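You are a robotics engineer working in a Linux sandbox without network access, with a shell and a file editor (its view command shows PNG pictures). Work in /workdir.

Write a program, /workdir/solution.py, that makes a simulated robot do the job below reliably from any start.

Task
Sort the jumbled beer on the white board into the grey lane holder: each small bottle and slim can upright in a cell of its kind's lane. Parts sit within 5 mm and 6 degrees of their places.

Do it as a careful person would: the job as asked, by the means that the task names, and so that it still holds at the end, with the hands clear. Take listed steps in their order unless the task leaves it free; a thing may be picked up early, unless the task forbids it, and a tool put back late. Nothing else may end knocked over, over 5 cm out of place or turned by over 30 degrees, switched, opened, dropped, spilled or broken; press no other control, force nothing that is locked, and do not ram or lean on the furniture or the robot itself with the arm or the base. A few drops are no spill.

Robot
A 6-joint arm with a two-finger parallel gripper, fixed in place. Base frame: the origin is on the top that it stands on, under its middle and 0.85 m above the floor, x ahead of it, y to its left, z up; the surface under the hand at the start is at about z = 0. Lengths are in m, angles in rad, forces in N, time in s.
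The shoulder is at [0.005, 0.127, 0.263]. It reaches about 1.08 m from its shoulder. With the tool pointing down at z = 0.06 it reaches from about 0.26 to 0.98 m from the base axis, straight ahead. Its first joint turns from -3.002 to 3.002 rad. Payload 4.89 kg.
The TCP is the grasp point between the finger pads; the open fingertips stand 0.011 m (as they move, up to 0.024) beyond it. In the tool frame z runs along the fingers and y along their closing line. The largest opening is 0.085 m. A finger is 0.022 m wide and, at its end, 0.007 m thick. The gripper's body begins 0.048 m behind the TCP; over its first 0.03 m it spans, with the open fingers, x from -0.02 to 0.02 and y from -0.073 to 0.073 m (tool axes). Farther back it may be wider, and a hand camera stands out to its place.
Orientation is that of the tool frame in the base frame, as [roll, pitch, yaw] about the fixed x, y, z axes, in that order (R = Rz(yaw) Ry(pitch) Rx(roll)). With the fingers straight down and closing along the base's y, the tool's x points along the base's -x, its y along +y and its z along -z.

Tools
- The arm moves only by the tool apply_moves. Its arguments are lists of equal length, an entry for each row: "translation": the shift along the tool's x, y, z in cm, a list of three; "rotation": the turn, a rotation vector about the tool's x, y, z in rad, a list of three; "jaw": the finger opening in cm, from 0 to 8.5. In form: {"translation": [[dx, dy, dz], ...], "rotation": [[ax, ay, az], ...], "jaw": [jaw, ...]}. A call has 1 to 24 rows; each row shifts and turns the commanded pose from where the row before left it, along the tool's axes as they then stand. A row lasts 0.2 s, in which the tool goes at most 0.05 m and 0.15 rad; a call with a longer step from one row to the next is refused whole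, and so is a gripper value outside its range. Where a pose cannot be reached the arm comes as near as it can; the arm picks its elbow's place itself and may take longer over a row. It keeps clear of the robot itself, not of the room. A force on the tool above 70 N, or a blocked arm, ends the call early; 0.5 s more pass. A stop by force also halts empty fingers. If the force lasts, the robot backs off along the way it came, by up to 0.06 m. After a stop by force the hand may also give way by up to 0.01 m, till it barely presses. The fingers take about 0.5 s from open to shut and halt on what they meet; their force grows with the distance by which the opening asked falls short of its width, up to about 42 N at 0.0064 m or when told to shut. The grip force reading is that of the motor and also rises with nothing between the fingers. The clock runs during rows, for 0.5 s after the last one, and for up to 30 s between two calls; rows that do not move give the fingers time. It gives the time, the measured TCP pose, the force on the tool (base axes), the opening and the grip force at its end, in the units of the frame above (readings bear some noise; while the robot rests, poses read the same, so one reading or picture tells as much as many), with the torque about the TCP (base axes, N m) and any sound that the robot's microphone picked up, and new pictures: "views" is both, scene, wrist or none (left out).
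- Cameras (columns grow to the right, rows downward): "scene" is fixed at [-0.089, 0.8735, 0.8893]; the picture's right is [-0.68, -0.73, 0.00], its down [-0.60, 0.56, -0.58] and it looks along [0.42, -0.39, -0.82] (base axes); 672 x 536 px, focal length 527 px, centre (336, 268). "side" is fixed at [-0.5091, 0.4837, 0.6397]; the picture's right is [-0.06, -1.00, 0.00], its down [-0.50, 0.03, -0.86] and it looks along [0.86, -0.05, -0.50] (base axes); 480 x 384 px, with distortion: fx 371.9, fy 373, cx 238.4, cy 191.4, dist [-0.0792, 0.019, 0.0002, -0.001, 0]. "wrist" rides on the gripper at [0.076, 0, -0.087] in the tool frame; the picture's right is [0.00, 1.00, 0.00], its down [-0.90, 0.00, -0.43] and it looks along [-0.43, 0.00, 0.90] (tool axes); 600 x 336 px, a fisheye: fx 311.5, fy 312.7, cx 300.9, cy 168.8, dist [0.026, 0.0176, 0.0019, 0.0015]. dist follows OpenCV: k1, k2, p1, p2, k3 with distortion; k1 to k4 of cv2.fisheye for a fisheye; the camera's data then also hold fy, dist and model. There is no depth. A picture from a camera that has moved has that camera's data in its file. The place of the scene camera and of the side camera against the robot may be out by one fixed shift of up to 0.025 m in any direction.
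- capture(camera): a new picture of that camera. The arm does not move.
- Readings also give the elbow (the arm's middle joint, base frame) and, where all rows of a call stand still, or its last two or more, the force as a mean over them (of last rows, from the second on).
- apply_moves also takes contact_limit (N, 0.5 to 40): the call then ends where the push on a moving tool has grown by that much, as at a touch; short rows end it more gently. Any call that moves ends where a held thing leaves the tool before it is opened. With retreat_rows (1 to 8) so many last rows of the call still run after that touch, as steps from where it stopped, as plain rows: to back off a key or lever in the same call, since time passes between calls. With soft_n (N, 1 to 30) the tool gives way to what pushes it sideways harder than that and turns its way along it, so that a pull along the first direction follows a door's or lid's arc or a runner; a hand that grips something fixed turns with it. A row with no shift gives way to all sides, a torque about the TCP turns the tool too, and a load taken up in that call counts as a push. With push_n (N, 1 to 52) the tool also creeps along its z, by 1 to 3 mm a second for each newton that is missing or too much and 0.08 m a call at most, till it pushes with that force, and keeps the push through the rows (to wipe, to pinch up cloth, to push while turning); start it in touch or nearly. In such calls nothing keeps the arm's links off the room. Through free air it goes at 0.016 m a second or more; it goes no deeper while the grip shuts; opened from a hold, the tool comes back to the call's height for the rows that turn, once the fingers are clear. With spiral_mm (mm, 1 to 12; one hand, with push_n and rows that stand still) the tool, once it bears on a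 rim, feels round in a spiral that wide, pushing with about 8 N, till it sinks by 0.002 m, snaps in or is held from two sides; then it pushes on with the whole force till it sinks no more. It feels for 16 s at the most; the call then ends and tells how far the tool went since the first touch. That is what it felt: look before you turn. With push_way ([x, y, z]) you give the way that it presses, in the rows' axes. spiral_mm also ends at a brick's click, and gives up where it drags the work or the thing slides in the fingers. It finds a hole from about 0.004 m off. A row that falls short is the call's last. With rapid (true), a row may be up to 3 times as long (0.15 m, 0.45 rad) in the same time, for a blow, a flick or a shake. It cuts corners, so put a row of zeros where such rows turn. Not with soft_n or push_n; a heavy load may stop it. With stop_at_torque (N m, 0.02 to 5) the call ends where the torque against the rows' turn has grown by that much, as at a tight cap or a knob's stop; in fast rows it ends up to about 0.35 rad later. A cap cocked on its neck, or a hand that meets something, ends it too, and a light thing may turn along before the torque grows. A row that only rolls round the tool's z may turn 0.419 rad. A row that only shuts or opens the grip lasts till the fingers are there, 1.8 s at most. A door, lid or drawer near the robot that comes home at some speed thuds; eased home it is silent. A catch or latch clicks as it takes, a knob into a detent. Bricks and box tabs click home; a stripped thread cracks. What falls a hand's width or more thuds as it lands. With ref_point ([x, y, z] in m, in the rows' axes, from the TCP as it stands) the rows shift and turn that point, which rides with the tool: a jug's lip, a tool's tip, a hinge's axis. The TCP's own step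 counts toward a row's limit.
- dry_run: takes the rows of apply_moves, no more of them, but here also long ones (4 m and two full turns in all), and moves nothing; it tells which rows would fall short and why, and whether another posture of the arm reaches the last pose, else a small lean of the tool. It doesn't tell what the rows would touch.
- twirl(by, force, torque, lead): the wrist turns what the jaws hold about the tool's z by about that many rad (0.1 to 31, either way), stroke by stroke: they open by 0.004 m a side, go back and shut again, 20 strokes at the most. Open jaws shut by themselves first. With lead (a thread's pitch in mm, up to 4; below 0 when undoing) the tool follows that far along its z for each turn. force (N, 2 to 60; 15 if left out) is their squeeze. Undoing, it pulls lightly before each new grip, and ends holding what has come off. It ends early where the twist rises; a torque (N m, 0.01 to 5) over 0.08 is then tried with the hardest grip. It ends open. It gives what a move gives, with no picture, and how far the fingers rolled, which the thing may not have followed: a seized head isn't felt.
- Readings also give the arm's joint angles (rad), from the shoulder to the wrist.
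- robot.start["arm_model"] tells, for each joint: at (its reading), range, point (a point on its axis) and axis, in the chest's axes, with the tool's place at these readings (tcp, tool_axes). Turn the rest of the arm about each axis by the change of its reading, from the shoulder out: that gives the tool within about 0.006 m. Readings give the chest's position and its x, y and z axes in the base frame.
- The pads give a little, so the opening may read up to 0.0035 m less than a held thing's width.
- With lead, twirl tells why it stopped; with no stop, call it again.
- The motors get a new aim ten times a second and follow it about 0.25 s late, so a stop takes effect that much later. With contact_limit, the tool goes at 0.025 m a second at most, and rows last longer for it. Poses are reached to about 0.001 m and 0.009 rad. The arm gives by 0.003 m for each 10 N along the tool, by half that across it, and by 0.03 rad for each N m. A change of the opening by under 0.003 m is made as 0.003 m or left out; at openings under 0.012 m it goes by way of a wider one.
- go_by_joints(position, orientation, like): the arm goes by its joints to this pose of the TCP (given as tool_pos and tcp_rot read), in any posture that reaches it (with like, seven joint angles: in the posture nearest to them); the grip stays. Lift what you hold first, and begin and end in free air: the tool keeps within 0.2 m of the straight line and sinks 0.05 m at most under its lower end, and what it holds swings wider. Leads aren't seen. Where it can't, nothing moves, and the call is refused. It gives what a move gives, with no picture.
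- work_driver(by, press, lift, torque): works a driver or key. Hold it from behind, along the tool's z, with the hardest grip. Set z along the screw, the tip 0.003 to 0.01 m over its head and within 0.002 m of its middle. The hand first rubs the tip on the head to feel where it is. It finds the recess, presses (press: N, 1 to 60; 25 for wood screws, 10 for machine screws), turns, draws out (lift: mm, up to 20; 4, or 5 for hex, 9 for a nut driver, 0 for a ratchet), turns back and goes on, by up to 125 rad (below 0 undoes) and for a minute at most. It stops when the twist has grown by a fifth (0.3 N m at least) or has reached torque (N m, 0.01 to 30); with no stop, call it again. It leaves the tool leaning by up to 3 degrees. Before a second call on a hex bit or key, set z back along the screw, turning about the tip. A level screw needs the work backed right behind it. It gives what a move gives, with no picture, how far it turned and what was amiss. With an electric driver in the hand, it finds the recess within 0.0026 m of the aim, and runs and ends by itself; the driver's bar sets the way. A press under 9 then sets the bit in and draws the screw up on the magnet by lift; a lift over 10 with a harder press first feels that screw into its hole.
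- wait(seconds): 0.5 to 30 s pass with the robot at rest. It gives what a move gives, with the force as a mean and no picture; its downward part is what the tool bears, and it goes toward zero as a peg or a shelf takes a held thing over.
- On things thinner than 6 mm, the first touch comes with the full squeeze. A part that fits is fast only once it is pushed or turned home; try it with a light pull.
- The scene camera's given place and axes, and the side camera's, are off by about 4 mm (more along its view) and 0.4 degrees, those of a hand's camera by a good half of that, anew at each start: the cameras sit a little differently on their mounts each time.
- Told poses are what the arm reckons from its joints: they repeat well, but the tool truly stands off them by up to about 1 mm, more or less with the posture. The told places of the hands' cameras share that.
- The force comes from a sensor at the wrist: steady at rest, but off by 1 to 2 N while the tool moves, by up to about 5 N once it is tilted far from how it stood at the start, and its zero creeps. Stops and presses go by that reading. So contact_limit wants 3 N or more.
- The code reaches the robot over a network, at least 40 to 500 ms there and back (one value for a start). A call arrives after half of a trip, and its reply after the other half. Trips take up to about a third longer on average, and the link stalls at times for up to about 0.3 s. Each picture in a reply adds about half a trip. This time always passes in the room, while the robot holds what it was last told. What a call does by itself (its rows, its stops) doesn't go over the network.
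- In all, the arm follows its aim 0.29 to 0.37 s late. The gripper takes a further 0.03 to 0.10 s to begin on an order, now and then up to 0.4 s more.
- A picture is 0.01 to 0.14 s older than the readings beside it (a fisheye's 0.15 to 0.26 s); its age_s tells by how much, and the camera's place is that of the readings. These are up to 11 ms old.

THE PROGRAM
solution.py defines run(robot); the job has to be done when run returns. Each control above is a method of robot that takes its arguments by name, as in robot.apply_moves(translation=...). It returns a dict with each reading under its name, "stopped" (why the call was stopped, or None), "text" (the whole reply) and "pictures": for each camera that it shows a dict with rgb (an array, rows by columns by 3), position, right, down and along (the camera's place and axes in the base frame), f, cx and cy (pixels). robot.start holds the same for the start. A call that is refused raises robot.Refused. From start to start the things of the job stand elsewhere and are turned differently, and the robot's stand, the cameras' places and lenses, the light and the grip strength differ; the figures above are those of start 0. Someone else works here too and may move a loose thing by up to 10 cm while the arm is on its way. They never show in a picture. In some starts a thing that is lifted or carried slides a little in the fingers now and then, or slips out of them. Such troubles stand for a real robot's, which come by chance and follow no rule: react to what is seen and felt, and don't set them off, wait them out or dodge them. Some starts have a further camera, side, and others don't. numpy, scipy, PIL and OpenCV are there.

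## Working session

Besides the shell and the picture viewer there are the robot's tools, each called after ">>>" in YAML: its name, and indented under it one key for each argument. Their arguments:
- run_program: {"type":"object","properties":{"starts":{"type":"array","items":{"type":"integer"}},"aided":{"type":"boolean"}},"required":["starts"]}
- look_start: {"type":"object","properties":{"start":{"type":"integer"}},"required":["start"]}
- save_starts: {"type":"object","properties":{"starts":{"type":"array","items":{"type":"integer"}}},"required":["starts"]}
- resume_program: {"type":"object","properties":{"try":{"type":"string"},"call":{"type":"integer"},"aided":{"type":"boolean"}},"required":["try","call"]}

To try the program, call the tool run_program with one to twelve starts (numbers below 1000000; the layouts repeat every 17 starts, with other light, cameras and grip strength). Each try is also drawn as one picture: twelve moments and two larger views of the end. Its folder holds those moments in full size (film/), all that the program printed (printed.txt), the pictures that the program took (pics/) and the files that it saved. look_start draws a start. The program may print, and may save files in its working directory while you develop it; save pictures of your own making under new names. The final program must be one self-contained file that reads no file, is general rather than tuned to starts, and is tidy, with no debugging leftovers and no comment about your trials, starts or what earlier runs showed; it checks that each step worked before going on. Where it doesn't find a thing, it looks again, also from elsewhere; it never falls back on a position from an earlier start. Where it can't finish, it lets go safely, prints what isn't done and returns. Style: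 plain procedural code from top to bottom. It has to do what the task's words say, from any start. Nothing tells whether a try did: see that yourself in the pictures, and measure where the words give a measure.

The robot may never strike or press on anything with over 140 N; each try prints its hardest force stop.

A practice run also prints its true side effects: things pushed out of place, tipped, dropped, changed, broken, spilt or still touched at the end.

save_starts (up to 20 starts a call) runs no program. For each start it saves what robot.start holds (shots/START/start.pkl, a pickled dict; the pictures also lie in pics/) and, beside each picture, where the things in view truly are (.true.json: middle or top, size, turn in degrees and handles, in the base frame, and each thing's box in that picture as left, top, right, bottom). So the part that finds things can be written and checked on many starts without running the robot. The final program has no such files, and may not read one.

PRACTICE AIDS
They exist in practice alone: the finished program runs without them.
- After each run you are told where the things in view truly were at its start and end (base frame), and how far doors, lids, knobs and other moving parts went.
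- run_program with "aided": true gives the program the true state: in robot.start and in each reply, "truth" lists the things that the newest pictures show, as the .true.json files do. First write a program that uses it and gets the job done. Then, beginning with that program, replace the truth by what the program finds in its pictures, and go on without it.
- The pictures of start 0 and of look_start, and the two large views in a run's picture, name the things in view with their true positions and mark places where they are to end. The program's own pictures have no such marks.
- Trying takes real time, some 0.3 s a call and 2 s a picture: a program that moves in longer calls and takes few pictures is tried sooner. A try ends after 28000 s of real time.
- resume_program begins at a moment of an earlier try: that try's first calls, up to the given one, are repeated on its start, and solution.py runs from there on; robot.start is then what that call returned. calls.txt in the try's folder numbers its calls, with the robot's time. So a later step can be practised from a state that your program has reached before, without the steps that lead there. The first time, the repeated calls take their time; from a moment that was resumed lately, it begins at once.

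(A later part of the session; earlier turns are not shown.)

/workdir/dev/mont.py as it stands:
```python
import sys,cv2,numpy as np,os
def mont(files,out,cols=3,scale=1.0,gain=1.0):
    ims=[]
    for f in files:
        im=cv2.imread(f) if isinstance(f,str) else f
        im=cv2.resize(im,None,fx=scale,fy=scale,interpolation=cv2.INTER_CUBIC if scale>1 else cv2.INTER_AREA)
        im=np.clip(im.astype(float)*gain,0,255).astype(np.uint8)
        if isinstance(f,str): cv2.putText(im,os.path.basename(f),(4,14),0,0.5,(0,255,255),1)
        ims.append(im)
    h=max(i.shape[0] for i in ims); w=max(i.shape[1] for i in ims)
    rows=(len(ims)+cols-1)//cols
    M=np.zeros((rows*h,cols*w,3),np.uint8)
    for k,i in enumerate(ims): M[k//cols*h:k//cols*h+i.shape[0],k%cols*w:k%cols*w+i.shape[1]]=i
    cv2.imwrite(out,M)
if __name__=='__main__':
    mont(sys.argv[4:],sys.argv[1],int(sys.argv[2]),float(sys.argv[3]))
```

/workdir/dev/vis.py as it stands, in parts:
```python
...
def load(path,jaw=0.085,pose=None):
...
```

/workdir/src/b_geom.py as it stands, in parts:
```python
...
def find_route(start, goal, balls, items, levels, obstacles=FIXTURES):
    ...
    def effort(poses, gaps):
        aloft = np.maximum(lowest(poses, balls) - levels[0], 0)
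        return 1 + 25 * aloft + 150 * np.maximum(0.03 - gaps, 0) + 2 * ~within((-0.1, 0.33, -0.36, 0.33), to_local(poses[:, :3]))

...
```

```bash
cd /workdir && cat src/d1_see.py src/d2_holder.py src/e_motion.py src/f_job.py
```

```text
# ---------------------------------------------------------------- pictures

def view_of(picture, jaw=None):
    """A picture made ready for measuring; jaw is the finger opening if it is the hand camera's."""
    rgb = np.asarray(picture["rgb"], np.float32)
    u, _, v = np.linalg.svd(np.column_stack([picture["right"], picture["down"], picture["along"]]))
    view = dict(place=np.array(picture["position"], float), axes=u @ v, on_hand=jaw is not None,
                focal=np.array([picture["f"], picture.get("fy", picture["f"])]), centre=np.array([picture["cx"], picture["cy"]]),
                dist=picture.get("dist"), fisheye=picture.get("model") == "fisheye", free=np.ones(rgb.shape[:2], np.uint8))
    view["light"] = np.log(cv2.GaussianBlur(rgb, (0, 0), 0.7) + 0.1 * rgb.mean() + 2)
    view["grey"] = np.median((view["light"] - view["light"][..., 1:2]).reshape(-1, 3), axis=0) + np.median(view["light"][..., 1])
    view["grain"] = float(np.median(np.linalg.norm(view["light"][:, 2:] - view["light"][:, :-2], axis=-1))) / 2 + 0.002
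    if jaw is not None:
        balls = hand_balls(jaw)
        balls = balls[(balls[:, 2] > -0.07) & (balls[:, 1] > jaw / 2)]
        shell = unit(np.array(np.meshgrid(*[[-1.0, 0.01, 1.0]] * 3)).reshape(3, -1).T)
        points = (balls[:, None, :3] + (balls[:, None, 3:] + 0.0005) * shell).reshape(-1, 3)
        for side in (-1, 1):
            outline = project(view, arm["pose"][:3] + (points * [1, side, 1]) @ axes_of(arm["pose"]).T)
            cv2.fillConvexPoly(view["free"], cv2.convexHull(outline.round().astype(np.int32)), 0)
    view["free"][[0, 1, -2, -1]] = view["free"][:, [0, 1, -2, -1]] = 0
    return view


def eye_of(view):
    """The camera's place and axes, with what is known of the hand camera's mount."""
    mount = arm["mount"] * view["on_hand"]
    return view["place"] + view["axes"] @ mount[:3], view["axes"] @ Rotation.from_rotvec(mount[3:]).as_matrix()


def project(view, points):
    place, axes = eye_of(view)
    local = (points - place) @ axes
    out = np.hypot(local[..., 0], local[..., 1]) + 1e-9
    angle = np.arctan2(out, local[..., 2])
    k = list(view["dist"] if view["dist"] is not None else [0, 0])
    spread = np.minimum(angle, 1.6) if view["fisheye"] else np.tan(np.minimum(angle, 0.9))
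    spread = spread * np.polyval(k[:4 if view["fisheye"] else 2][::-1] + [1], spread ** 2)
    return local[..., :2] * (spread / out)[..., None] * view["focal"] + view["centre"]


def sample(image, pixels):
    flat = pixels.reshape(-1, pixels.shape[-2], 2).astype(np.float32)
    values = cv2.remap(image, flat, None, cv2.INTER_LINEAR, borderMode=cv2.BORDER_REPLICATE)
    return values.reshape(pixels.shape[:-1] + image.shape[2:])


def edge_field(view, points, mix=None):
    """The edges on a level grid of points as complex numbers, of a size up to 1, and where the grid is in view.
    With a mix of colours they point to where there is more of it; without one their angle is twice their normal's."""
    pixels = project(view, points)
    place, axes = eye_of(view)
    ahead = unit(points - place) @ axes[:, 2] > 0.4
    flat, free = sample(view["light"], pixels), cv2.erode(sample(view["free"], pixels) * ahead, None, iterations=2)
    slopes = cv2.Sobel(flat, -1, 0, 1, scale=0.125) + 1j * cv2.Sobel(flat, -1, 1, 0, scale=0.125)
    if mix is not None:
        return free * (slopes @ mix) / (np.abs(slopes @ mix) + 0.05), free
    power = (np.abs(slopes) ** 2).sum(-1)
    return free * (slopes ** 2).sum(-1) / (power + 0.5 * cv2.GaussianBlur(power, (0, 0), 2.0) + 2 * view["grain"] ** 2), free


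def agreement(field, points, edges, step):
    """How well the field agrees with the edges at these points (both complex) when they are centred on each of its cells."""
    cells = np.round(np.column_stack([points.real, points.imag]) / step).astype(int)
    half = np.abs(cells).max(0)
    kernel = np.zeros(2 * half + 1, complex)
    np.add.at(kernel, tuple((cells + half).T), edges / len(points))
    return sum(cv2.filter2D(part(field).astype(np.float32), -1, part(kernel), borderType=cv2.BORDER_CONSTANT) for part in (np.real, np.imag))


def edge_profiles(view, points, tangents, reach):
    """For each point of an outline, the strength of edges along its normal in the picture, and the pixels that it
    moves along that normal for a shift in the room."""
    pixels = project(view, points)
    slopes = np.stack([project(view, points + 1e-4 * way) - pixels for way in np.eye(3)], -1) / 1e-4
    course = unit(np.einsum("nij,nj->ni", slopes, tangents))
    normal = course[:, ::-1] * [1, -1]
    spots = pixels[:, None] + np.arange(-reach, reach + 1)[:, None] * normal[:, None]
    strips = np.stack([sample(view["light"], spots + aside * course[:, None]) for aside in (-2.0, 0.0, 2.0)])
    across = np.gradient(strips.mean(0), axis=1)
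    power = (across ** 2 + 1.5 * np.gradient(across, axis=1) ** 2).sum(-1)
    askew = gaussian_filter1d((((strips[2] - strips[0]) / 4) ** 2).sum(-1), 1.0, axis=1)
    size = np.sqrt(power)
    strength = size / (size + 1.5 * gaussian_filter1d(size, 4.0, axis=1) + 3 * np.sqrt(askew) + 2 * view["grain"])
    free = sample(view["free"], spots)
    return free * (strength - 0.2), np.einsum("ni,nij->nj", normal, slopes), free[:, reach]


def settle(profiles, rates, spread):
    """The change of the unknowns, each within about its spread, that brings most outline points onto edges.
    rates tells by how many pixels each point moves for a change of each unknown."""
    reach, rates = profiles.shape[1] // 2, rates * spread
    rows, offsets = np.arange(len(rates)), np.arange(-reach, reach + 1)
    random = np.random.default_rng(0)
    best, scatter = np.zeros(len(spread)), np.eye(len(spread)) * 0.6
    for blur in (2.5, 1.5, 1.0, 0.7, 0.7):
        tries = best + random.standard_normal((500, len(spread))) @ scatter * (np.arange(500) > 0)[:, None]
        moved = np.clip(np.rint(tries @ rates.T).astype(int) + reach, 0, 2 * reach)
        scores = gaussian_filter1d(profiles, blur, axis=1)[rows, moved].sum(1) - 0.5 * (tries ** 2).sum(1)
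        top = tries[np.argsort(-scores)[:25]]
        best, scatter = top[0], (top - top[0])[1:].T @ (top - top[0])[1:] / 24
        scatter = np.linalg.cholesky(scatter + 1e-9 * np.eye(len(spread))).T
    for width in (2.0, 1.5, 1.5, 1.0, 1.0, 1.0, 1.0, 1.0):
        pull = np.maximum(profiles, 0) ** 2 * np.exp(-0.5 * ((offsets - (rates @ best)[:, None]) / width) ** 2)
        weight = pull.sum(1)
        best = np.linalg.solve((rates.T * weight) @ rates + 0.1 * np.eye(len(spread)), rates.T @ (pull @ offsets))
    return best * spread
# ---------------------------------------------------------------- finding the holder

def holder_lines():
    """Points on the edges of the holder's walls, dividers and labels, and the directions of these edges."""
    lines = [((x, -0.19, WALL_Z), (x, 0.19, WALL_Z)) for x in (0.092, 0.101)]
    for kind, y in LANES.items():
        end = 0.026 if kind == "bottle" else 0.088
        lines += [((-0.088, y + side, WALL_Z), (0.088, y + side, WALL_Z)) for side in (-0.0597, 0.0597)]
        lines += [((x, y - 0.055, z), (x, y + 0.055, z)) for x, z in ((-0.101, 0.0386), (-0.1206, 0.0196))]
        for side in (-0.0034, 0.0034):
            lines += [((-0.088, y + side, DIVIDER_Z), (end, y + side, DIVIDER_Z))]
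            lines += [((x + side, y - 0.054, DIVIDER_Z), (x + side, y + 0.054, DIVIDER_Z)) for x in (-0.032, 0.032)]
    points = [np.linspace(a, b, int(np.linalg.norm(np.subtract(b, a)) / 0.006)) for a, b in lines]
    return np.concatenate(points), np.concatenate([unit(np.gradient(line, axis=0)) for line in points])


def spot_holder(view):
    """Where within reach the picture looks most like the holder with its labels to the robot, as (likeness, origin, turn)."""
    points, tangents = holder_lines()
    step, spots = 0.003, []
    cells = grid((-0.5, 0.95, -0.95, 0.95), step)
    low = points[:, 2] < 0.025
    fields = [edge_field(view, cells + z * UP)[0] for z in (DIVIDER_Z, WALL_Z)]
    for angle in np.arange(120) * np.pi / 60:
        turn = turn_by(angle)
        flat, edges = points @ turn.T @ [1, 1j, 0], -(tangents @ turn.T @ [1, 1j, 0]) ** 2
        score = sum(rows.mean() * agreement(field, flat[rows], edges[rows], step) for field, rows in zip(fields, (low, ~low)))
        score *= cells @ turn[:, 0] > 0
        spots.append((score.max(), cells.reshape(-1, 3)[score.argmax()], turn))
    return max(spots, key=lambda spot: spot[0])


def unhidden(view, points, items):
    """Which of the points are in front of the camera with none of the items in the way."""
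    place, axes = eye_of(view)
    rays = points - place
    seen = unit(rays) @ axes[:, 2] > 0.4
    for item in items:
        start = place - item["foot"]
        flat_start, flat_rays = start - (start @ item["axis"]) * item["axis"], rays - np.outer(rays @ item["axis"], item["axis"])
        a, b = (flat_rays ** 2).sum(1) + 1e-12, flat_rays @ flat_start
        for radius, top in HULLS[item["kind"]]:
            square = b ** 2 - a * (flat_start @ flat_start - (radius + 0.001) ** 2)
            shares = np.clip((-b + np.outer([-1, 1], np.sqrt(np.maximum(square, 0)))) / a, 0, 1)
            heights = start @ item["axis"] + shares * (rays @ item["axis"])
            seen &= ~((shares[1] > shares[0]) & (heights.max(0) > 0) & (heights.min(0) < top + 0.001))
    return seen


def fit_holder(views, shift, mount=0.0):
    """Corrects the holder's pose, by up to about shift, and with mount the hand camera's too. Gives the fit's quality."""
    local, tangents = holder_lines()
    for share in (1.0, 0.3):
        origin, turn = room["holder"]
        points, profiles, rates = to_base(local, "holder"), [], []
        for view in views:
            place, axes = eye_of(view)
            facing = unit(place - points) @ turn @ [-0.7, 0.0, 0.7] > 0.3
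            rows = unhidden(view, points, room["items"]) & (facing | (local[:, 0] > -0.1))
            if rows.any():
                profile, rate, free = edge_profiles(view, points[rows], tangents[rows] @ turn.T, 30)
                spin = np.cross(points[rows] - origin, rate)[:, 2:]
                camera = -np.hstack([rate @ axes, np.cross(points[rows] - place, rate) @ axes]) * view["on_hand"]
                profiles.append(profile[free > 0])
                rates.append(np.hstack([rate[:, :2], spin, camera])[free > 0])
        if sum(map(len, profiles)) < 60:
            return 0.0
        profiles, rates = np.concatenate(profiles), np.concatenate(rates)
        change = settle(profiles, rates, share * np.array([shift, shift, 3 * shift] + [mount + 1e-9] * 3 + [3 * mount + 1e-9] * 3))
        room["holder"] = origin + [*change[:2], 0], turn @ turn_by(change[2])
        arm["mount"] = arm["mount"] + change[3:]
    return float(profiles[np.arange(len(rates)), np.clip(np.rint(rates @ change).astype(int) + 30, 0, 60)].mean())
# ---------------------------------------------------------------- moving

class Upset(Exception):
    """A step did not go as planned; the room has to be looked at again."""


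def read(reply):
    heading = reply["joint angles"][0] - reply["joint angles"][6]
    arm["pose"] = pose_of(np.array(reply["tool_pos"], float), Rotation.from_euler("xyz", reply["tcp_rot"]).as_matrix(), heading)
    arm["reply"] = reply
    return reply


def rows_for(poses, jaw):
    poses = np.concatenate([[arm["aim"]], poses])
    axes = axes_of(poses)
    shifts = np.einsum("nji,nj->ni", axes[:-1], np.diff(poses[:, :3], axis=0))
    turns = Rotation.from_matrix(axes[:-1].transpose(0, 2, 1) @ axes[1:]).as_rotvec()
    return dict(translation=(100 * shifts).tolist(), rotation=turns.tolist(), jaw=[100 * jaw] * len(shifts))


def send(poses, **options):
    """Takes the tool through these poses, a row each. True if it got to the last; else the aim is where it stopped."""
    for first in range(0, len(poses), 24):
        part = np.array(poses[first:first + 24])
        reply = read(arm["robot"].apply_moves(**rows_for(part, arm["jaw"]), **options))
        off = arm["pose"] - part[-1]
        if reply["stopped"] or np.abs(off / [0.008, 0.008, 0.008, 0.06, 0.06, 0.06]).max() > 1:
            arm["aim"] = arm["pose"].copy()
            return False
        arm["aim"] = part[-1] + 0.25 * off * (np.abs(reply["ft_force"]).max() < 12)
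    return True


def eased(start, end, step):
    """Row poses from start to end that set off and arrive gently."""
    change = end - start
    count = int(np.ceil(1.5 * max(np.linalg.norm(change[:3]) / step, np.abs(change[3:]).sum() / min(4.5 * step, 0.14)))) + 1
    share = np.arange(1, count + 1) / count
    return list(start + (share ** 2 * (3 - 2 * share))[:, None] * change)


def follow(corners, step):
    """Goes through the corner poses in free air."""
    corners = list(corners)
    while corners:
        poses = []
        while corners:
            start = poses[-1] if poses else arm["aim"]
            piece = eased(start, corners[0], step) + [corners[0]]
            if len(piece) > 24:
                corners.insert(0, (start + corners[0]) / 2)
            elif len(poses) + len(piece) > 24:
                break
            else:
                poses += piece
                corners.pop(0)
        if not send(poses):
            if not arm["reply"]["stopped"]:
                room["shunned"].append(poses[-1])
            raise Upset(arm["reply"]["stopped"] or "the arm fell short of a pose")


def feel_to(goal, step, force):
    """Goes straight to the goal; False if it touches something before."""
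    return send(line(arm["aim"], goal, step)[1:], contact_limit=force)


def set_jaw(width):
    """Moves the fingers and gives the opening that they end at."""
    arm["jaw"] = min(width, OPEN)
    send([arm["aim"]] * 4)
    return arm["reply"]["gripper_width"]


def confirm(corners):
    """Asks the robot whether it can go through the corner poses, and remembers a pose that it can't take."""
    poses = []
    for corner in corners:
        start = poses[-1] if poses else arm["aim"]
        poses += list(np.linspace(start, corner, 2 + int(np.linalg.norm((corner - start) * [4, 4, 4, 1, 1, 1]))))[1:]
    try:
        text = arm["robot"].dry_run(**rows_for(poses[:24], arm["jaw"]))["text"]
    except arm["robot"].Refused:
        return True
    short = re.search(r"fall short: rows? (\d+)", text)
    if short:
        room["shunned"].append(poses[int(short.group(1)) - 1])
    return not short


def travel(goal):
    """Takes the empty hand to the goal, over all items. False if there is no way."""
    for _ in range(3):
        route = find_travel(arm["aim"], goal)
        if not route:
            break
        if confirm(route):
            arm["jaw"] = OPEN
            follow(route, 0.045)
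            return True
    return False


# ---------------------------------------------------------------- the job

def over(pose, back):
    """The poses on the way back from a grasp or a release to where the empty hand is over all items."""
    corner = backed_off(pose, back, 0.1)
    top = raised(corner[None], hand_balls(OPEN), 0.205)[0]
    return [corner, top] if top[2] > corner[2] else [raised(pose[None], hand_balls(OPEN), 0.205)[0]]


def withdraw(back):
    way = over(arm["aim"], back)
    follow([shifted(arm["aim"], 0.004 * back)] + way, 0.025)


def take(plan):
    """Looks at the item from close by, grasps it and gives it as the load in the hand."""
    item, grasp = plan["item"], plan["grasp"]
    way = over(grasp["pose"], grasp["back"])
    if not travel(way[-1], OPEN):
        room["shunned"].append(way[-1])
        raise Upset("no way to the " + item["kind"])
    if not confirm(way[::-1][1:] + [grasp["pose"]] + plan["carry"] + [plan["setting"]["pose"]]):
        return None
    item["tries"] = item.get("tries", 0) + 1
    arm["back"] = grasp["back"]
    before = along(item, 0.5)
    check_items([look()], item)
    near = backed_off(grasp_pose(item, grasp, grasp["pose"][3]), grasp["back"], 0.045 if lean(item) < 0.8 else 0.065)
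    arm["jaw"] = grasp["opening"]
    follow([pose for pose in way[::-1][1:] if pose[2] > near[2]] + [near], 0.025)
    check_items([look()], item)
    if np.linalg.norm(along(item, 0.5) - before) > 0.006:
        withdraw(grasp["back"])
        return None
    pose = grasp_pose(item, grasp, grasp["pose"][3])
    follow([backed_off(pose, grasp["back"], 0.035 if lean(item) < 0.8 else 0.055)], 0.025)
    if not feel_to(pose, 0.005, 5):
        raise Upset("the fingers touched something")
    check_items([look()], item)
    load = carried(item, arm["pose"])
    load["foot"][1] -= along(load, grasp["height"] / LENGTH[item["kind"]])[1]
    if abs(set_jaw(0) - grasp["width"]) > 0.005:
        raise Upset("the fingers did not close on the " + item["kind"])
    return load


def set_down(load, setting, lay):
    """Lowers the load until it rests on its place."""
    aside = np.zeros(3)
    for _ in range(5):
        goal = setting["pose"] if lay else setting_pose(load, setting["foot"], setting["pose"][3])
        follow([shifted(goal, aside + 0.014 * UP)], 0.008)
        aside[:2] += (placed(load, shifted(goal, aside))["foot"] - placed(load, arm["pose"])["foot"])[:2] * 0
        touched = not feel_to(shifted(goal, aside - 0.008 * UP), 0.002, 6)
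        left = arm["pose"][2] - goal[2]
        log("set_down", touched, round(left * 1000, 1), arm["reply"]["ft_force"], arm["reply"]["torque"])
        if touched and left < 0.0035:
            return
        follow([shifted(arm["aim"], 0.008 * UP)], 0.008)
        load = measure_load(load)
    raise Upset("the " + load["kind"] + " would not go down")


def move_item(plan):
    item, grasp = plan["item"], plan["grasp"]
    load = take(plan)
    if load is None:
        return
    room["items"] = [other for other in room["items"] if other is not item]
    offset = (arm["aim"] - grasp["pose"]) * [1, 1, 0, 1, 1, 1]
    follow([plan["carry"][0] + offset], 0.01)
    arm["back"] = UP
    load = measure_load(load)
    follow(plan["carry"][1:], 0.025)
    load = measure_load(load)
    set_down(load, plan["setting"], plan["lay"])
    item.update(placed(load, arm["pose"]), stood=not plan["lay"])
    item["foot"][2] = plan["setting"]["foot"][2]
    room["items"].append(item)
    set_jaw(grasp["width"] + RELEASE)
    withdraw(UP)
    check_items([look()], item)
```

```bash
cd /workdir && cat src/d3_items.py
```

```text
# ---------------------------------------------------------------- finding the items

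# Rings that show as edges (radius, height, how far the surface there faces up) and the side's profile (radius, height).
CAN_RINGS = [(0.0248, 0.1347, 0.3), (0.0265, 0.1227, 0.0), (0.027, 0.0085, 0.0), (0.0255, 0.002, -0.3), (0.022, 0.0, -9.0)]
BOTTLE_RINGS = [(0.013, 0.1752, 0.3), (0.0131, 0.1585, 0.1), (0.015, 0.1403, 0.2), (0.027, 0.0927, 0.0), (0.0272, 0.004, 0.0)]
CAN_SIDE = [(0.0268, 0.012), (0.0268, 0.122)]
BOTTLE_SIDE = [(0.0277, 0.008), (0.0277, 0.1), (0.0247, 0.115), (0.0193, 0.128), (0.015, 0.141), (0.013, 0.1585)]
SURE, DOUBTFUL = 0.12, 0.085
SEARCHED = (-0.2, 0.38, -0.44, 0.44)
BRIGHT, GREEN, GOLD = np.array([[0.5, 0.0, 0.5], [-1.0, 2.0, -1.0], [1.0, 0.0, -1.0]])


def outline(item, eye):
    """Points on the edges that the item shows to a camera at eye, and the directions of these edges."""
    rings, side = (BOTTLE_RINGS, BOTTLE_SIDE) if item["kind"] == "bottle" else (CAN_RINGS, CAN_SIDE)
    foot, axis = item["foot"], item["axis"]
    level = (eye - foot) @ axis
    out = eye - foot - level * axis + 1e-9
    near, aside = unit(out), unit(np.cross(axis, out))
    points, tangents = [], []
    for index, (radius, height, tilt) in enumerate(rings):
        angles = np.linspace(0, 2 * np.pi, 36, endpoint=False)
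        spokes = np.outer(np.cos(angles), near) + np.outer(np.sin(angles), aside)
        ring = foot + height * axis + radius * spokes
        looks = unit(eye - ring)
        rows = ((looks * unit(spokes + tilt * axis)).sum(1) > 0.15) | ((looks @ axis > 0.15) & (index == 0))
        points.append(ring[rows])
        tangents.append(np.cross(axis, spokes[rows]))
    radii, heights = np.transpose(side)
    steps = np.arange(heights[0], heights[-1], 0.005)
    radius = np.interp(steps, heights, radii)
    slope = np.gradient(radius, steps)
    cosine = (radius + slope * (level - steps)) / np.linalg.norm(out)
    rows = np.abs(cosine) < 0.9
    for sign in (-1, 1):
        spokes = np.outer(cosine[rows], near) + np.outer(sign * np.sqrt(1 - cosine[rows] ** 2), aside)
        points.append(foot + np.outer(steps[rows], axis) + radius[rows, None] * spokes)
        tangents.append(unit(axis + slope[rows, None] * spokes))
    return np.concatenate(points), np.concatenate(tangents)


def item_edges(item, views, others, reach):
    """The edge profiles across the item's visible outline in the views, with their rates for shifts and for turns about its foot."""
    profiles, rates = [np.zeros((0, 2 * reach + 1))], [np.zeros((0, 6))]
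    others = [other for other in others if np.linalg.norm(along(other, 0.5) - along(item, 0.5)) < 0.25]
    for view in views:
        points, tangents = outline(item, eye_of(view)[0])
        rows = unhidden(view, points, others)
        rows &= sample(view["free"], project(view, points)) > 0
        if rows.sum() > 8:
            profile, rate, _ = edge_profiles(view, points[rows], tangents[rows], reach)
            profiles.append(profile)
            rates.append(np.hstack([rate, np.cross(points[rows] - item["foot"], rate)]))
    return np.concatenate(profiles), np.concatenate(rates)


def likeness(item, views, others):
    """How well the item's outline lies on edges, and how many of its points are in view."""
    profiles = item_edges(item, views, others, 10)[0]
    return float(profiles[:, 9:12].max(1).sum() / (len(profiles) + 15)), len(profiles)


def fit_item(item, views, others, moves, rounds=(1.0, 0.35)):
    """The item moved onto the edges in the views, by a mix of the moves (rows of a shift and a turn about its foot)."""
    for share in rounds:
        profiles, rates = item_edges(item, views, others, 30)
        if len(profiles) < 20:
            break
        change = settle(profiles, rates @ moves.T, np.full(len(moves), share)) @ moves
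        item = dict(item, foot=item["foot"] + change[:3], axis=Rotation.from_rotvec(change[3:]).apply(item["axis"]))
    return item


def turns_about(item, share, ways):
    """The moves that turn the item by these rotation vectors about a point on its axis."""
    return [[*np.cross(way, item["foot"] - along(item, share)), *way] for way in ways]


def slides(item, shift):
    """The moves of an item that rests on the floor."""
    return np.array([[shift, 0, 0, 0, 0, 0], [0, shift, 0, 0, 0, 0]] + turns_about(item, 0.5, [12 * shift * UP] * (lean(item) > 0.8)))


def free_moves(item, shift, turn):
    return np.array(list(shift * np.eye(6)[:3]) + turns_about(item, 0.5 if lean(item) > 0.8 else 0.95, turn * np.array(cross_axes(item["axis"]))))


def colours(item, views, others, heights, radius):
    """Log colours (view by view, height by height, all round) on the item's side; NaN where that is out of sight."""
    first, second = cross_axes(item["axis"])
    angles = np.arange(16) * np.pi / 8
    spokes = np.tile(np.outer(np.cos(angles), first) + np.outer(np.sin(angles), second), (len(heights), 1))
    points = item["foot"] + np.outer(np.repeat(heights, 16), item["axis"]) + radius * spokes
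    values = []
    for view in views:
        pixels = project(view, points)
        seen = unhidden(view, points, others) & ((unit(eye_of(view)[0] - points) * spokes).sum(1) > 0.3) & (sample(view["free"], pixels) > 0)
        values.append(np.where(seen[:, None], sample(view["light"], pixels) - view["grey"], np.nan))
    return np.reshape(values, (len(views), len(heights), 16, 3))


def typical(values, share=0.5):
    values = values[np.isfinite(values)]
    return float(np.quantile(values, share)) if len(values) > 3 else np.nan


def greenness(item, views, others):
    return typical(colours(item, views, others, np.linspace(0.05, 0.12 if item["kind"] != "bottle" else 0.1, 8), 0.0265) @ GREEN / 2, 0.7)


def stripe(item, views, others):
    """How strongly a warm stripe shows near the can's foot."""
    warmth = colours(item, views, others, np.linspace(0.02, 0.055, 15), 0.0265) @ [1, 0, -1]
    return np.nan_to_num(typical(warmth.max(1) - np.median(warmth, axis=1)))


def flipped(item):
    return dict(item, foot=along(item, 1.0), axis=-item["axis"])


def outline_peaks(views, points, others, mix, outlines, count):
    """The points of a level grid (with the outline's number) on which one of the outlines fits the overlaid views best."""
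    total, weights = 0, 0.05
    for view in views:
        field, free = edge_field(view, points, mix)
        weight = free * np.abs(unit(eye_of(view)[0] - points)[..., 2]) ** 12
        coarse = points[::2, ::2]
        seen = unhidden(view, coarse.reshape(-1, 3), others).reshape(coarse.shape[:2])
        weight *= seen.repeat(2, 0).repeat(2, 1)[:len(points), :points.shape[1]]
        total, weights = total + weight * field, weights + weight
    scores = [agreement(total / weights, flat, edges, 0.002) for flat, edges in outlines]
    best, which = np.max(scores, 0), np.argmax(scores, 0)
    peaks = map(tuple, np.argwhere((best == maximum_filter(best, 13)) & (best > 0.15)))
    return [(points[peak], which[peak], float(best[peak])) for peak in sorted(peaks, key=lambda peak: -best[peak])[:count]]


def standing_guesses(views, box, others):
    """Rough upright items wherever the views, laid over each other at the height of their tops, show a rim or a cap."""
    cells, spokes, guesses = to_base(grid(box, 0.002)), np.exp(2j * np.pi * np.arange(72) / 72), []
    for kind, mix, ring, count in (("bottle", GOLD, (0.0145 * spokes, -spokes), 7), ("wheat", None, (0.0247 * spokes, spokes ** 2), 24)):
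        height = (LENGTH[kind] - 0.001) * UP
        for top, _, rough in outline_peaks(views, cells + floor_under(cells)[..., None] * UP + height, others, mix, [ring], count):
            guesses.append(dict(kind=kind, foot=top - height, axis=UP, rough=rough))
    return guesses


def lying_guesses(views, box, others):
    """Rough lying items wherever the overlaid views show a bright or a green oblong."""
    cells, turns, guesses = to_base(grid(box, 0.002)), np.exp(1j * np.pi * np.arange(24) / 24), []
    floor = floor_under(cells)
    cells = cells + (np.where(floor == CELL_Z, WALL_Z, floor) + 0.027)[..., None] * UP
    side, end = np.linspace(-0.052, 0.052, 27) + 0.0265j, np.linspace(-0.02j, 0.02j, 15) + 0.062
    border, inward = np.concatenate([side, end, -side, -end]), np.repeat([-1j, -1, 1j, 1], [27, 15, 27, 15])
    for kind, mix, count in (("lager", GREEN, 8), ("wheat", BRIGHT + GOLD, 20)):
        for middle, turn, rough in outline_peaks(views, cells, others, mix, [(turn * border, turn * inward) for turn in turns], count):
            axis = np.array([turns[turn].real, turns[turn].imag, 0.0])
            for name, way in [(kind, axis)] + [("bottle", axis), ("bottle", -axis)] * (kind == "lager"):
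                guesses.append(dict(kind=name, foot=middle - 0.066 * way, axis=way, rough=rough))
    return guesses


def overlaps(item, other):
    spine = item["foot"] + np.outer(np.linspace(0.02, 0.115, 6), item["axis"])
    return item_distance(spine, other).min() < RADIUS[item["kind"]] - 0.007


def apart_from(item, items):
    return [other for other in items if not overlaps(item, other)]


def rested(item):
    """The item moved up or down so that its lowest point is on the floor."""
    sag = RADIUS[item["kind"]] * np.sin(lean(item))
    return dict(item, foot=np.append(item["foot"][:2], floor_under(item["foot"]) + sag))


def tipped(item, direction, angle):
    """The standing item leant by this angle, with its top over the same spot."""
    axis = turn_by(direction) @ [np.sin(angle), 0.0, np.cos(angle)]
    return rested(dict(item, axis=axis, foot=along(item, 1.0) - LENGTH[item["kind"]] * axis))


def refined(guess, views, others, thorough):
    """The guess fitted to the views, flat on the floor or, if thorough and that fits clearly better, leaning or raised."""
    item = fit_item(guess, views, others, slides(guess, 0.003 if lean(guess) < 0.8 else 0.005))
    item = dict(item, score=likeness(item, views, others)[0])
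    if thorough:
        starts = [item]
        if lean(item) < 0.8 and item["score"] < SURE:
            starts += [tipped(item, (step + 0.5 * (angle > 0.3)) * np.pi / 3, angle) for angle in (0.2, 0.45) for step in range(6)]
        fits = [fit_item(start, views, others, free_moves(start, 0.005, 0.1), (1.0, 0.5, 0.2)) for start in starts]
        scores = [likeness(fit, views, others)[0] for fit in fits]
        best = fits[np.argmax(scores)]
        change = max(np.linalg.norm(along(best, end) - along(item, end)) for end in (0.0, 1.0))
        if max(scores) > 1.15 * item["score"] + 0.005 and change > 0.004 and best["foot"][2] > rested(best)["foot"][2] - 0.012:
            item = dict(best, score=max(scores))
    return item


def named(item, views, others):
    """The item with the kind and the way round that its colours tell; None if they are no item's."""
    green = greenness(item, views, others)
    if item["kind"] == "bottle":
        return item if green > 0.04 or np.isnan(green) else None
    if not np.isnan(green):
        item = dict(item, kind="lager" if green > 0.07 else "wheat")
    if item["kind"] == "wheat" and typical(colours(item, views, others, np.linspace(0.05, 0.12, 8), 0.0265)[..., 1]) < -0.3:
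        return None
    if lean(item) > 0.8:
        marks = [stripe(end, views, others) for end in (item, flipped(item))]
        return None if max(marks) < 0.05 else item if marks[0] > marks[1] else flipped(item)
    return item


def best_of(candidates):
    """The candidates that fit best and leave each other room; a doubtful one only where its lane has a cell to spare."""
    items = []
    for item in sorted(filter(None, candidates), key=lambda item: -item["score"]):
        spare = sum(kind == item["kind"] for kind, _, _ in CELLS) > sum(other["kind"] == item["kind"] for other in items)
        if item["score"] > (DOUBTFUL if spare else SURE) and len(apart_from(item, items)) == len(items):
            items.append(item)
    return items


def find_items(views, known):
    """All items that the views show; the known ones serve as further guesses."""
    candidates, items, finals = [], [], []
    for guess_at in (standing_guesses, lying_guesses):
        for guess in guess_at(views, SEARCHED, items) + [item for item in known if (lean(item) > 0.8) == (guess_at is lying_guesses)]:
            others = apart_from(guess, items)
            item = refined(guess, views, others, False)
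            if item["score"] > 0.6 * DOUBTFUL or guess.get("rough", 1) > 0.55:
                candidates.append(item)
        items = best_of([named(item, views, apart_from(item, items)) for item in candidates])
    for item in sorted(candidates, key=lambda item: -item["score"]):
        others = apart_from(item, items)
        if not any(overlaps(item, other) and other["score"] > 1.2 * SURE for other in filter(None, finals)):
            item = named(item, views, others) or item
            finals.append(named(refined(item, views, others, item["score"] > 0.8 * DOUBTFUL or item.get("rough", 1) > 0.45), views, others))
    return best_of(finals)
```

```bash
cd /workdir && cat dev/plansim.py dev/vis.py dev/aided.py dev/build_aided.sh dev/truth.py; ls dev runs
```

```text
exec(open('/workdir/dev/vis.py').read())
def over(pose, back):
    corner = backed_off(pose, back, 0.1)
    top = raised(corner[None], hand_balls(OPEN), 0.205)[0]
    return [corner, top] if top[2] > corner[2] else [raised(pose[None], hand_balls(OPEN), 0.205)[0]]
def sim(items,verbose=True,at=None):
    reset(); room['items']=items
    gmin=1; n=0; T=time.time(); worst=0; high=[]; notravel=0; at=np.array([.33,.476,.35,0,0,.35])
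    while True:
        t=time.time(); plan=plan_next()
        if not plan: break
        it=plan['item']; g=plan['grasp']; s=plan['setting']; load=carried(it,g['pose'])
        balls=np.concatenate([hand_balls(g['width']),item_balls(load)])
        lv=lowest(np.array(plan['carry']),balls); others=[o for o in items if o is not it]
        r=find_travel(at,over(g['pose'],g['back'])[-1]); notravel+=r is None; at=over(s['pose'],UP)[-1]
        g1=shaft_clearance(g['pose'][None],g['back'],g['opening'],others)[0]; g2=shaft_clearance(s['pose'][None],UP,g['width']+.011,others)[0]
        if verbose: print(f"{it['kind']:6} {along(it,.5)[:2].round(3)} lean{lean(it):.1f} h{g['pose'][3]:5.2f} r{g['pose'][4]:5.2f} p{g['pose'][5]:5.2f} H{g['height']:.3f} gap{g1*1e3:3.0f} -> {s['foot'][:2].round(3)} h{s['pose'][3]:5.2f} p{s['pose'][5]:5.2f} gap{g2*1e3:3.0f} cost{plan['cost']:4.1f} n{len(lv)} lev{lv.max():.3f} tr{r and len(r)} {'ASIDE'*bool(plan.get('aside'))}{'LAY'*plan['lay']} {time.time()-t:.1f}s")
        new=placed(load,s['pose']); it.update(foot=new['foot'],axis=new['axis'],stood=not plan['lay'],aside=plan.get('aside')); n+=1; worst=max(worst,plan['cost']); gmin=min(gmin,g1,g2)
        if lv.max()>0.06: high.append(round(float(lv.max()),2))
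        if n>40: break
    left=[(i['kind'],along(i,.5)) for i in items if not is_sorted(i)]
    print(len(items),'items',n,'moves left',left,'worst',round(worst,1),'high',high,"gmin",round(gmin*1e3,1),'notravel',notravel,round(time.time()-T),'s',flush=True)
if __name__=='__main__':
    for s in sys.argv[2:]: sim(layout(int(s)),sys.argv[1]=='v')
import sys,time,json,glob,pickle,os
sys.path.insert(0,'/workdir/dev')
from truth import items_of,layout,KIND
from mont import mont
for p in sorted(glob.glob('/workdir/src/[a-d]*.py')): exec(compile(open(p).read(),p,'exec'))
np.set_printoptions(precision=4,suppress=True,linewidth=200)
NOM=np.array([0.2615,0.4752,0])
def reset():
    room.clear(); arm.clear(); room.update(base=(np.zeros(3),np.eye(3)),rack=(NOM.copy(),np.eye(3)),holder=(NOM.copy(),np.eye(3)),shunned=[],items=[]); arm.update(mount=np.zeros(6))
reset()
def pic(path):
    c=json.load(open(path.replace('.png','.json'))); c['rgb']=cv2.imread(path)[:,:,::-1].copy(); return c
_C={}
def cam_in_tool(folder):
    if folder not in _C:
        c=json.load(open(folder+'/000_wrist.json'))
        if os.path.exists(folder+'/../start.json'): st=json.load(open(folder+'/../start.json'))
        else:
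            n=re.findall(r'(\d+)/pics',folder)[-1]; st=pickle.load(open(f'/workdir/shots/{n}/start.pkl','rb'))
        T=Rotation.from_euler('xyz',st['tcp_rot']).as_matrix()
        _C[folder]=(T.T@(np.array(c['position'])-st['tool_pos']),T.T@np.column_stack([c['right'],c['down'],c['along']]))
    return _C[folder]
def load(path,jaw=0.085,pose=None):
    c=pic(path)
    if 'wrist' in os.path.basename(path):
        if pose is None:
            p,C=cam_in_tool(os.path.dirname(path))
            R=np.column_stack([c['right'],c['down'],c['along']])@C.T
            u,_,v=np.linalg.svd(R); R=u@v
            pose=pose_of(np.array(c['position'])-R@p,R)
        arm['pose']=pose
        v=view_of(c,jaw); v['pose']=pose
    else: v=view_of(c)
    v['rgb']=c['rgb']; v['name']=path; return v
def ortho(v,z,box,res):
    g=to_base(grid(box,res)+z*UP)
    im=sample(v['rgb'][:,:,::-1].copy(),project(v,g)).astype(float)
    return im
def draw(v,pts=(),s=1.0,gain=None,mask=True,col=(0,0,255)):
    im=v['rgb'][:,:,::-1].astype(float); im=im*(gain or 110/im.mean())
    if mask: im[...,2]+=50*(1-v['free'])
    im=cv2.resize(np.clip(im,0,255).astype(np.uint8),None,fx=s,fy=s,interpolation=cv2.INTER_CUBIC)
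    if len(pts):
        for uv in project(v,np.array(pts)):
            cv2.circle(im,tuple(np.round(((uv+.5)*s-.5)*8).astype(int)),5,col,-1,cv2.LINE_AA,3)
    return im
def run_shots(run):
    """(path, pose, jaw, truth, grip force, call number) for each wrist capture of a recorded run."""
    rec=pickle.load(open(f'/workdir/runs/{run}/rec.pkl','rb')); fs=sorted(glob.glob(f'/workdir/runs/{run}/pics/*wrist.png'))[1:]
    out=[]; last=None
    for r in rec:
        if 'tool_pos' in r['reply'] and r['name']!='dry_run': last=r['reply']
        if (r['name']=='capture' and r['kw']['camera']=='wrist') or r['kw'].get('views')=='wrist':
            pose=pose_of(np.array(last['tool_pos'],float),Rotation.from_euler('xyz',last['tcp_rot']).as_matrix(),last['joint angles'][0]-last['joint angles'][6])
            out.append(dict(path=fs[len(out)],pose=pose,jaw=last['gripper_width'],truth=r['reply'].get('truth') or last.get('truth'),force=last['finger_force'],n=r['n']))
    assert len(out)==len(fs),(len(out),len(fs))
    return out
def vload(s): return load(s['path'],s['jaw'],s['pose'])
def survey_data(n):
    reset(); M=pickle.load(open('/workdir/dev/mounts.pkl','rb'))[n]; arm['mount'],room['holder']=M; room['rack']=M[1]
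    return [load(f) for f in sorted(glob.glob(f'/workdir/runs/007_start{n}/pics/*wrist.png'))[1:]],layout(n)
def same(a,b):
    return (a['kind']=='bottle')==(b['kind']=='bottle') and abs(a['axis']@b['axis'])>.9 and np.linalg.norm(along(a,.5)-along(b,.5))<.02
def compare(F,T,off=0):
    out=[]; used=set(); E=[]
    for t in T:
        d=[np.linalg.norm(along(f,.5)-off-along(t,.5)) for f in F]; i=int(np.argmin(d)) if F else 0
        if not F or d[i]>.025: out.append(f"MISSED {t['kind']} {along(t,.5)} lean {lean(t):.2f}"); continue
        f=F[i]; used.add(i); a=np.degrees(np.arccos(np.clip(f['axis']@t['axis'],-1,1))); E.append((d[i]*1e3,f.get('score',0)))
        if f['kind']!=t['kind'] or a>3 or d[i]>.0035: out.append(f"OFF {t['kind']}->{f['kind']} {along(t,.5)} lean {lean(t):.2f}->{lean(f):.2f} d {d[i]*1e3:.1f} ang {a:.0f} sc {f.get('score',0):.3f}")
    out+=[f"PHANTOM {f['kind']} {along(f,.5)} lean {lean(f):.2f} sc {f.get('score',0):.3f}" for i,f in enumerate(F) if i not in used]
    E=np.array(E or [[0,0]])
    return f"n {len(F)} err med {np.median(E[:,0]):.1f} max {E[:,0].max():.1f} minscore {E[:,1].min():.3f}"+''.join('\n    '+o for o in out)
import pickle, time
LOG=open('log.txt','w')
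def log(*a): print(round(arm['reply']['time_s'],1),*a,file=LOG,flush=True)
np.set_printoptions(precision=4,suppress=True,linewidth=200)
REC=[]
class Proxy:
    def __init__(s,r): s.r=r; s.Refused=r.Refused; s.start=r.start; s.n=0; s.last={}
    def __getattr__(s,name):
        def call(**kw):
            r=getattr(s.r,name)(**kw); s.n+=1
            if r.get('truth'): arm['truth']=r['truth']
            REC.append(dict(n=s.n,name=name,kw=kw,jaw=arm.get('jaw'),reply={k:v for k,v in r.items() if k!='pictures'}))
            if r.get('stopped') and 'as much as was asked' not in r['stopped']: log('  #',s.n,'STOP',r['stopped'][:150])
            if name=='dry_run' and 'every row' not in r['text']: log('  #',s.n,'DRY',r['text'][:300])
            extra=[k for k in r if k not in ('stopped','text','time_s','tool_pos','tcp_rot','ft_force','torque','gripper_width','finger_force','joint angles','elbow','mean force','pictures','truth','chest position','chest axes','taken') and not k.startswith(('joints allow','stopped in'))]
            if extra and name!='dry_run': log('  #',s.n,{k:r[k] for k in extra})
            return r
        return call
def look():
    return arm['robot'].capture(camera='wrist')
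def true_items(): return items_of(arm['truth'])
def match(it,T):
    c=[t for t in T if t['kind']==it['kind']]
    return min(c,key=lambda t:np.linalg.norm(along(t,.5)-along(it,.5))) if c else None
def check_items(views,target):
    T=true_items()
    for it in room['items']:
        t=match(it,T)
        d=np.linalg.norm(along(t,.5)-along(it,.5)) if t else 1
        if d>0.004 or (t and abs(t['axis']@it['axis'])<0.99):
            log('item differs',it['kind'],along(it,.5),t and along(t,.5),t and t['axis'],len(T))
        if d>0.02 or abs(t['axis']@it['axis'])<0.95:
            if len(T)==16 or it is target: raise Upset('moved')
        elif it is target or d>0.002:
            ax=t['axis'] if t['axis']@it['axis']>0 else -t['axis']
            it.update(foot=along(t,.5)-ax*LENGTH[it['kind']]/2,axis=ax)
def measure_load(load):
    look(); now=placed(load,arm['pose'])
    tt=min([t for t in arm['truth'] if KIND.get(t['name'])==load['kind']],key=lambda t:np.linalg.norm(t['centre']-along(now,.5)))
    d=np.array(tt['centre'])-along(now,.5)
    log('load off',np.round(d*1000,1),'tilt',tt['tilt'],round(np.degrees(lean(now))),'w',arm['reply']['gripper_width'],arm['reply']['finger_force'],'#',arm['robot'].n)
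    if np.linalg.norm(d)>0.04: raise Upset('lost')
    if np.linalg.norm(d)>0.0025: now['foot']=now['foot']+d; return carried(now,arm['pose'])
    return load
def survey():
    arm['robot'].capture(camera='scene'); look()
    T=true_items(); log('survey',len(T))
    old=room.get('items',[])
    for t in T:
        o=match(t,old)
        if o and np.linalg.norm(along(t,.5)-along(o,.5))<0.01: t['tries']=o.get('tries',0)
        else: log('  new',t['kind'],along(t,.5),t['axis'])
    room['items']=T
def run(robot):
    arm.update(robot=Proxy(robot),jaw=OPEN,truth=robot.start['truth'],back=UP); read(robot.start); arm['aim']=arm['pose'].copy()
    room.update(origin=np.array([0.2615,0.476,0]),turn=np.eye(3),shunned=[],items=[])
    ups=0
    try:
        log(travel(np.array([.36,.48,.42,0,0,.3])))
        survey()
        for step in range(60):
            plan=plan_next()
            if not plan: break
            it=plan['item']; log('PLAN',it['kind'],along(it,.5),'g',plan['grasp']['pose'],'->',plan['setting']['pose'],round(plan['cost'],1),'#',arm['robot'].n)
            try: move_item(plan)
            except Upset as e:
                log('UPSET',e,arm['pose'],arm['reply']['gripper_width']); ups+=1
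                look(); arm['robot'].capture(camera='scene')
                for t in arm['truth']:
                    if np.linalg.norm(np.array(t['centre'])[:2]-arm['pose'][:2])<0.12: log('     ',t)
                if ups>5: break
                set_jaw(max(arm['reply']['gripper_width']+0.012,0.06)); 
                if lowest(arm['aim'][None],hand_balls(OPEN))[0]<0.2: withdraw(arm['back'])
                travel(np.array([.36,.48,.42,0,0,.3])); survey()
        travel(np.array([.36,.48,.42,0,0,.3])); survey()
        print('sorted',sum(map(is_sorted,room['items'])),'upsets',ups,'time',arm['reply']['time_s'])
    finally:
        pickle.dump(REC,open('rec.pkl','wb'))
cd /workdir; sed -n '/^KIND/,/^def layout/p' dev/truth.py | head -n -1 > /tmp/tr.py; cat src/a_head.py src/b_geom.py src/c_plan.py src/e_motion.py src/f_job.py /tmp/tr.py dev/aided.py > solution.py && python3 -c "import solution"; date
import numpy as np, json, glob
KIND={'small pilsner bottle':'bottle','slim wheat can':'wheat','slim lager can':'lager'}
def items_of(truth):
    out=[]
    for t in truth:
        if t['name'] not in KIND: continue
        k=KIND[t['name']]; L=0.175 if k=='bottle' else 0.134
        c=np.array(t['centre'],float); tilt=np.radians(t['tilt'])
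        if t['tilt']>60: a=np.radians(t['yaw']-90); ax=np.array([np.cos(a)*np.sin(tilt),np.sin(a)*np.sin(tilt),np.cos(tilt)])
        if t['tilt']>60:
            if np.hypot(c[0]-.172,c[1]-.777)<.02 and ax[1]>0: ax=-ax
        elif t['tilt']>6: ax=np.array([0,np.sin(tilt),np.cos(tilt)])
        else: ax=np.array([0,0,1.])
        if t['tilt']==0: c[2]=t['foot_top_z'][0]+L/2
        if t['tilt']==90 and abs(c[2]-0.035)<0.0011 and k!='bottle': c[2]=0.0355
        out.append(dict(kind=k,foot=c-ax*L/2,axis=ax))
    return out
def layout(s):
    T={}
    for f in glob.glob(f'/workdir/shots/{s}/pics/*.true.json'):
        for t in json.load(open(f))['things']: T[(t['name'],tuple(t['centre']))]=t
    return items_of(list(T.values()))
dev:
aided.py
basic.py
build_aided.sh
cam.py
held.pkl
kin.py
m14.npy
mont.py
mounts.pkl
mt.pkl
odd.py
plansim.py
rec.py
truth.py
vis.py
wire.py

runs:
002_start1
003_start14
004_start14
005_start14
006_start14
007_start0
007_start1
007_start10
007_start11
007_start2
007_start3
007_start4
007_start5
007_start6
007_start7
007_start8
007_start9
008_start0
009_start10
009_start3
009_start5
009_start7
```

View /workdir/start0/pics/000_scene.png

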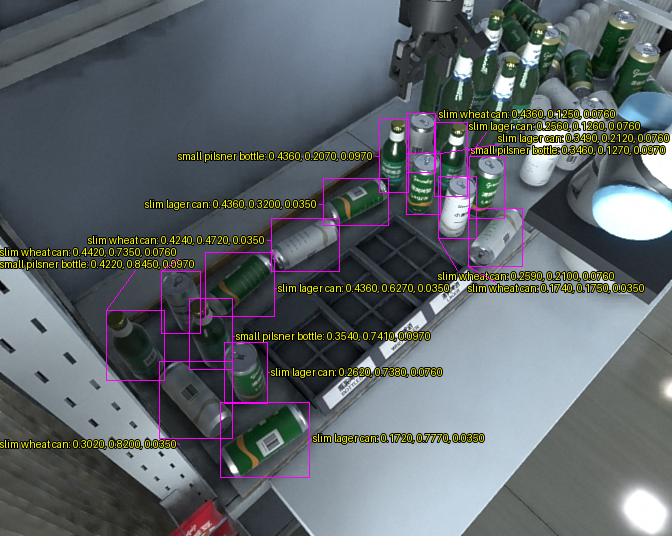

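```bash
cd /workdir && OMP_NUM_THREADS=1 python3 dev/plansim.py v 0
```

```text
lager  [0.436 0.627] lean1.6 h-1.47 r 0.00 p 0.70 H0.080 gap 14 -> [0.44  0.624] h 0.26 p-0.87 gap 28 cost 1.2 n2 lev0.050 tr3  0.6s
lager  [0.44  0.624] lean0.0 h 1.05 r 0.00 p 0.00 H0.123 gap 54 -> [0.198 0.373] h 1.05 p-0.00 gap 71 cost 0.8 n3 lev0.085 tr1  0.8s
lager  [0.172 0.777] lean1.6 h-1.69 r 0.20 p 0.70 H0.100 gap 11 -> [0.185 0.774] h 0.26 p-0.87 gap 30 cost 3.9 n4 lev0.085 tr3  0.4s
lager  [0.185 0.774] lean0.0 h 0.00 r 0.00 p 0.00 H0.123 gap 35 -> [0.262 0.373] h 0.00 p-0.00 gap 34 cost 0.7 n4 lev0.085 tr1  0.7s
wheat  [0.424 0.472] lean1.6 h 1.47 r-0.00 p 0.70 H0.080 gap 13 -> [0.44  0.474] h 2.09 p-0.87 gap 21 cost 1.2 n2 lev0.050 tr3  1.3s
wheat  [0.44  0.474] lean0.0 h 0.00 r 0.00 p-0.00 H0.123 gap 71 -> [0.198 0.507] h 0.00 p-0.00 gap 46 cost 0.7 n3 lev0.085 tr1  0.8s
bottle [0.436 0.207] lean0.0 h-1.57 r 0.00 p 0.00 H0.171 gap 31 -> [0.198 0.578] h-1.57 p-0.00 gap 41 cost 0.8 n4 lev0.085 tr3  2.3s
lager  [0.436 0.32 ] lean1.6 h 1.41 r 0.00 p-0.10 H0.080 gap 16 -> [0.44  0.324] h 1.57 p 1.47 gap 33 cost 1.1 n2 lev0.050 tr3  0.4s
lager  [0.44  0.324] lean0.0 h 1.57 r 0.00 p-0.00 H0.123 gap 78 -> [0.262 0.31 ] h 1.57 p-0.00 gap 26 cost 0.8 n3 lev0.085 tr1  0.5s
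bottle [0.422 0.845] lean0.0 h 1.57 r 0.00 p-0.20 H0.171 gap 32 -> [0.198 0.641] h 1.57 p-0.20 gap 33 cost 1.6 n5 lev0.085 tr3  2.8s
bottle [0.354 0.741] lean0.0 h 0.00 r 0.00 p-0.00 H0.171 gap 57 -> [0.262 0.578] h 0.00 p-0.00 gap 37 cost 0.0 n2 lev0.050 tr3  2.3s
wheat  [0.442 0.735] lean0.0 h 1.57 r 0.00 p 0.00 H0.123 gap 73 -> [0.198 0.444] h 1.57 p-0.00 gap 32 cost 0.8 n3 lev0.085 tr3  5.3s
lager  [0.262 0.738] lean0.0 h 0.00 r 0.00 p-0.00 H0.123 gap 40 -> [0.326 0.373] h 0.00 p-0.00 gap 26 cost 0.1 n4 lev0.050 tr3  5.9s
wheat  [0.302 0.82 ] lean1.6 h 0.05 r 0.20 p 0.50 H0.080 gap 11 -> [0.32  0.804] h 2.36 p-1.07 gap 28 cost 1.7 n2 lev0.050 tr3  0.6s
wheat  [0.32  0.804] lean0.0 h 1.05 r 0.00 p-0.00 H0.123 gap 43 -> [0.262 0.507] h 0.79 p-0.00 gap  8 cost 2.0 n3 lev0.085 tr1  0.5s
lager  [0.349 0.212] lean0.0 h-2.36 r 0.00 p-0.00 H0.123 gap 21 -> [0.326 0.31 ] h-2.36 p-0.00 gap  8 cost 3.3 n2 lev0.050 tr3  5.4s
wheat  [0.259 0.21 ] lean0.0 h 1.05 r 0.00 p 0.00 H0.123 gap 25 -> [0.262 0.444] h 0.79 p-0.00 gap  8 cost 1.6 n4 lev0.050 tr3  2.9s
wheat  [0.174 0.175] lean1.6 h 1.71 r 0.00 p 0.70 H0.080 gap 14 -> [0.41  0.219] h-2.09 p-0.87 gap 26 cost 3.3 n6 lev0.085 tr3  2.2s
wheat  [0.41  0.219] lean0.0 h 1.31 r 0.00 p 0.00 H0.123 gap 22 -> [0.326 0.507] h 0.00 p-0.00 gap 26 cost 0.4 n3 lev0.050 tr2  0.4s
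bottle [0.346 0.127] lean0.0 h-0.79 r 0.00 p-0.00 H0.171 gap 32 -> [0.262 0.641] h-0.79 p-0.00 gap 20 cost 1.0 n5 lev0.085 tr3  0.6s
wheat  [0.436 0.125] lean0.0 h-1.05 r 0.00 p 0.00 H0.123 gap 14 -> [0.326 0.444] h-0.79 p-0.00 gap  8 cost 1.8 n3 lev0.050 tr3  0.3s
lager  [0.256 0.126] lean0.0 h 0.26 r 0.00 p 0.10 H0.122 gap 10 -> [0.198 0.31 ] h 0.79 p 0.10 gap  5 cost 3.2 n2 lev0.050 tr3  0.3s
16 items 22 moves left [] worst 3.9 high [0.09, 0.09, 0.08, 0.08, 0.09, 0.09, 0.09, 0.09, 0.09, 0.09, 0.09] gmin 5.4 notravel 0 37 s
```

```bash
cd /workdir && python3 - <<'E'
import json
for t in json.load(open('shots/0/pics/000_scene.true.json'))['things']:
    if 'can' not in t['name'] and 'bottle' not in t['name']: print(t)
E
sed -i 's/return 1 + 25 \* aloft + 150/return 1 + 70 * aloft + 150/' src/b_geom.py
(OMP_NUM_THREADS=1 python3 dev/plansim.py q 0 3 5 & OMP_NUM_THREADS=1 python3 dev/plansim.py q 10 12 14; wait)
```

```text
16 items 22 moves left [] worst 8.8 high [0.12, 0.08] gmin 4.3 notravel 0 38 s
16 items 22 moves left [] worst 3.3 high [0.09, 0.09] gmin 5.4 notravel 0 40 s
16 items 22 moves left [] worst 7.0 high [0.09, 0.09, 0.08] gmin 5.4 notravel 0 30 s
16 items 22 moves left [] worst 8.8 high [0.12, 0.08] gmin 4.3 notravel 0 35 s
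16 items 22 moves left [] worst 3.3 high [0.09] gmin 5.4 notravel 0 42 s
16 items 22 moves left [] worst 3.3 high [0.09] gmin 5.4 notravel 0 42 s
```

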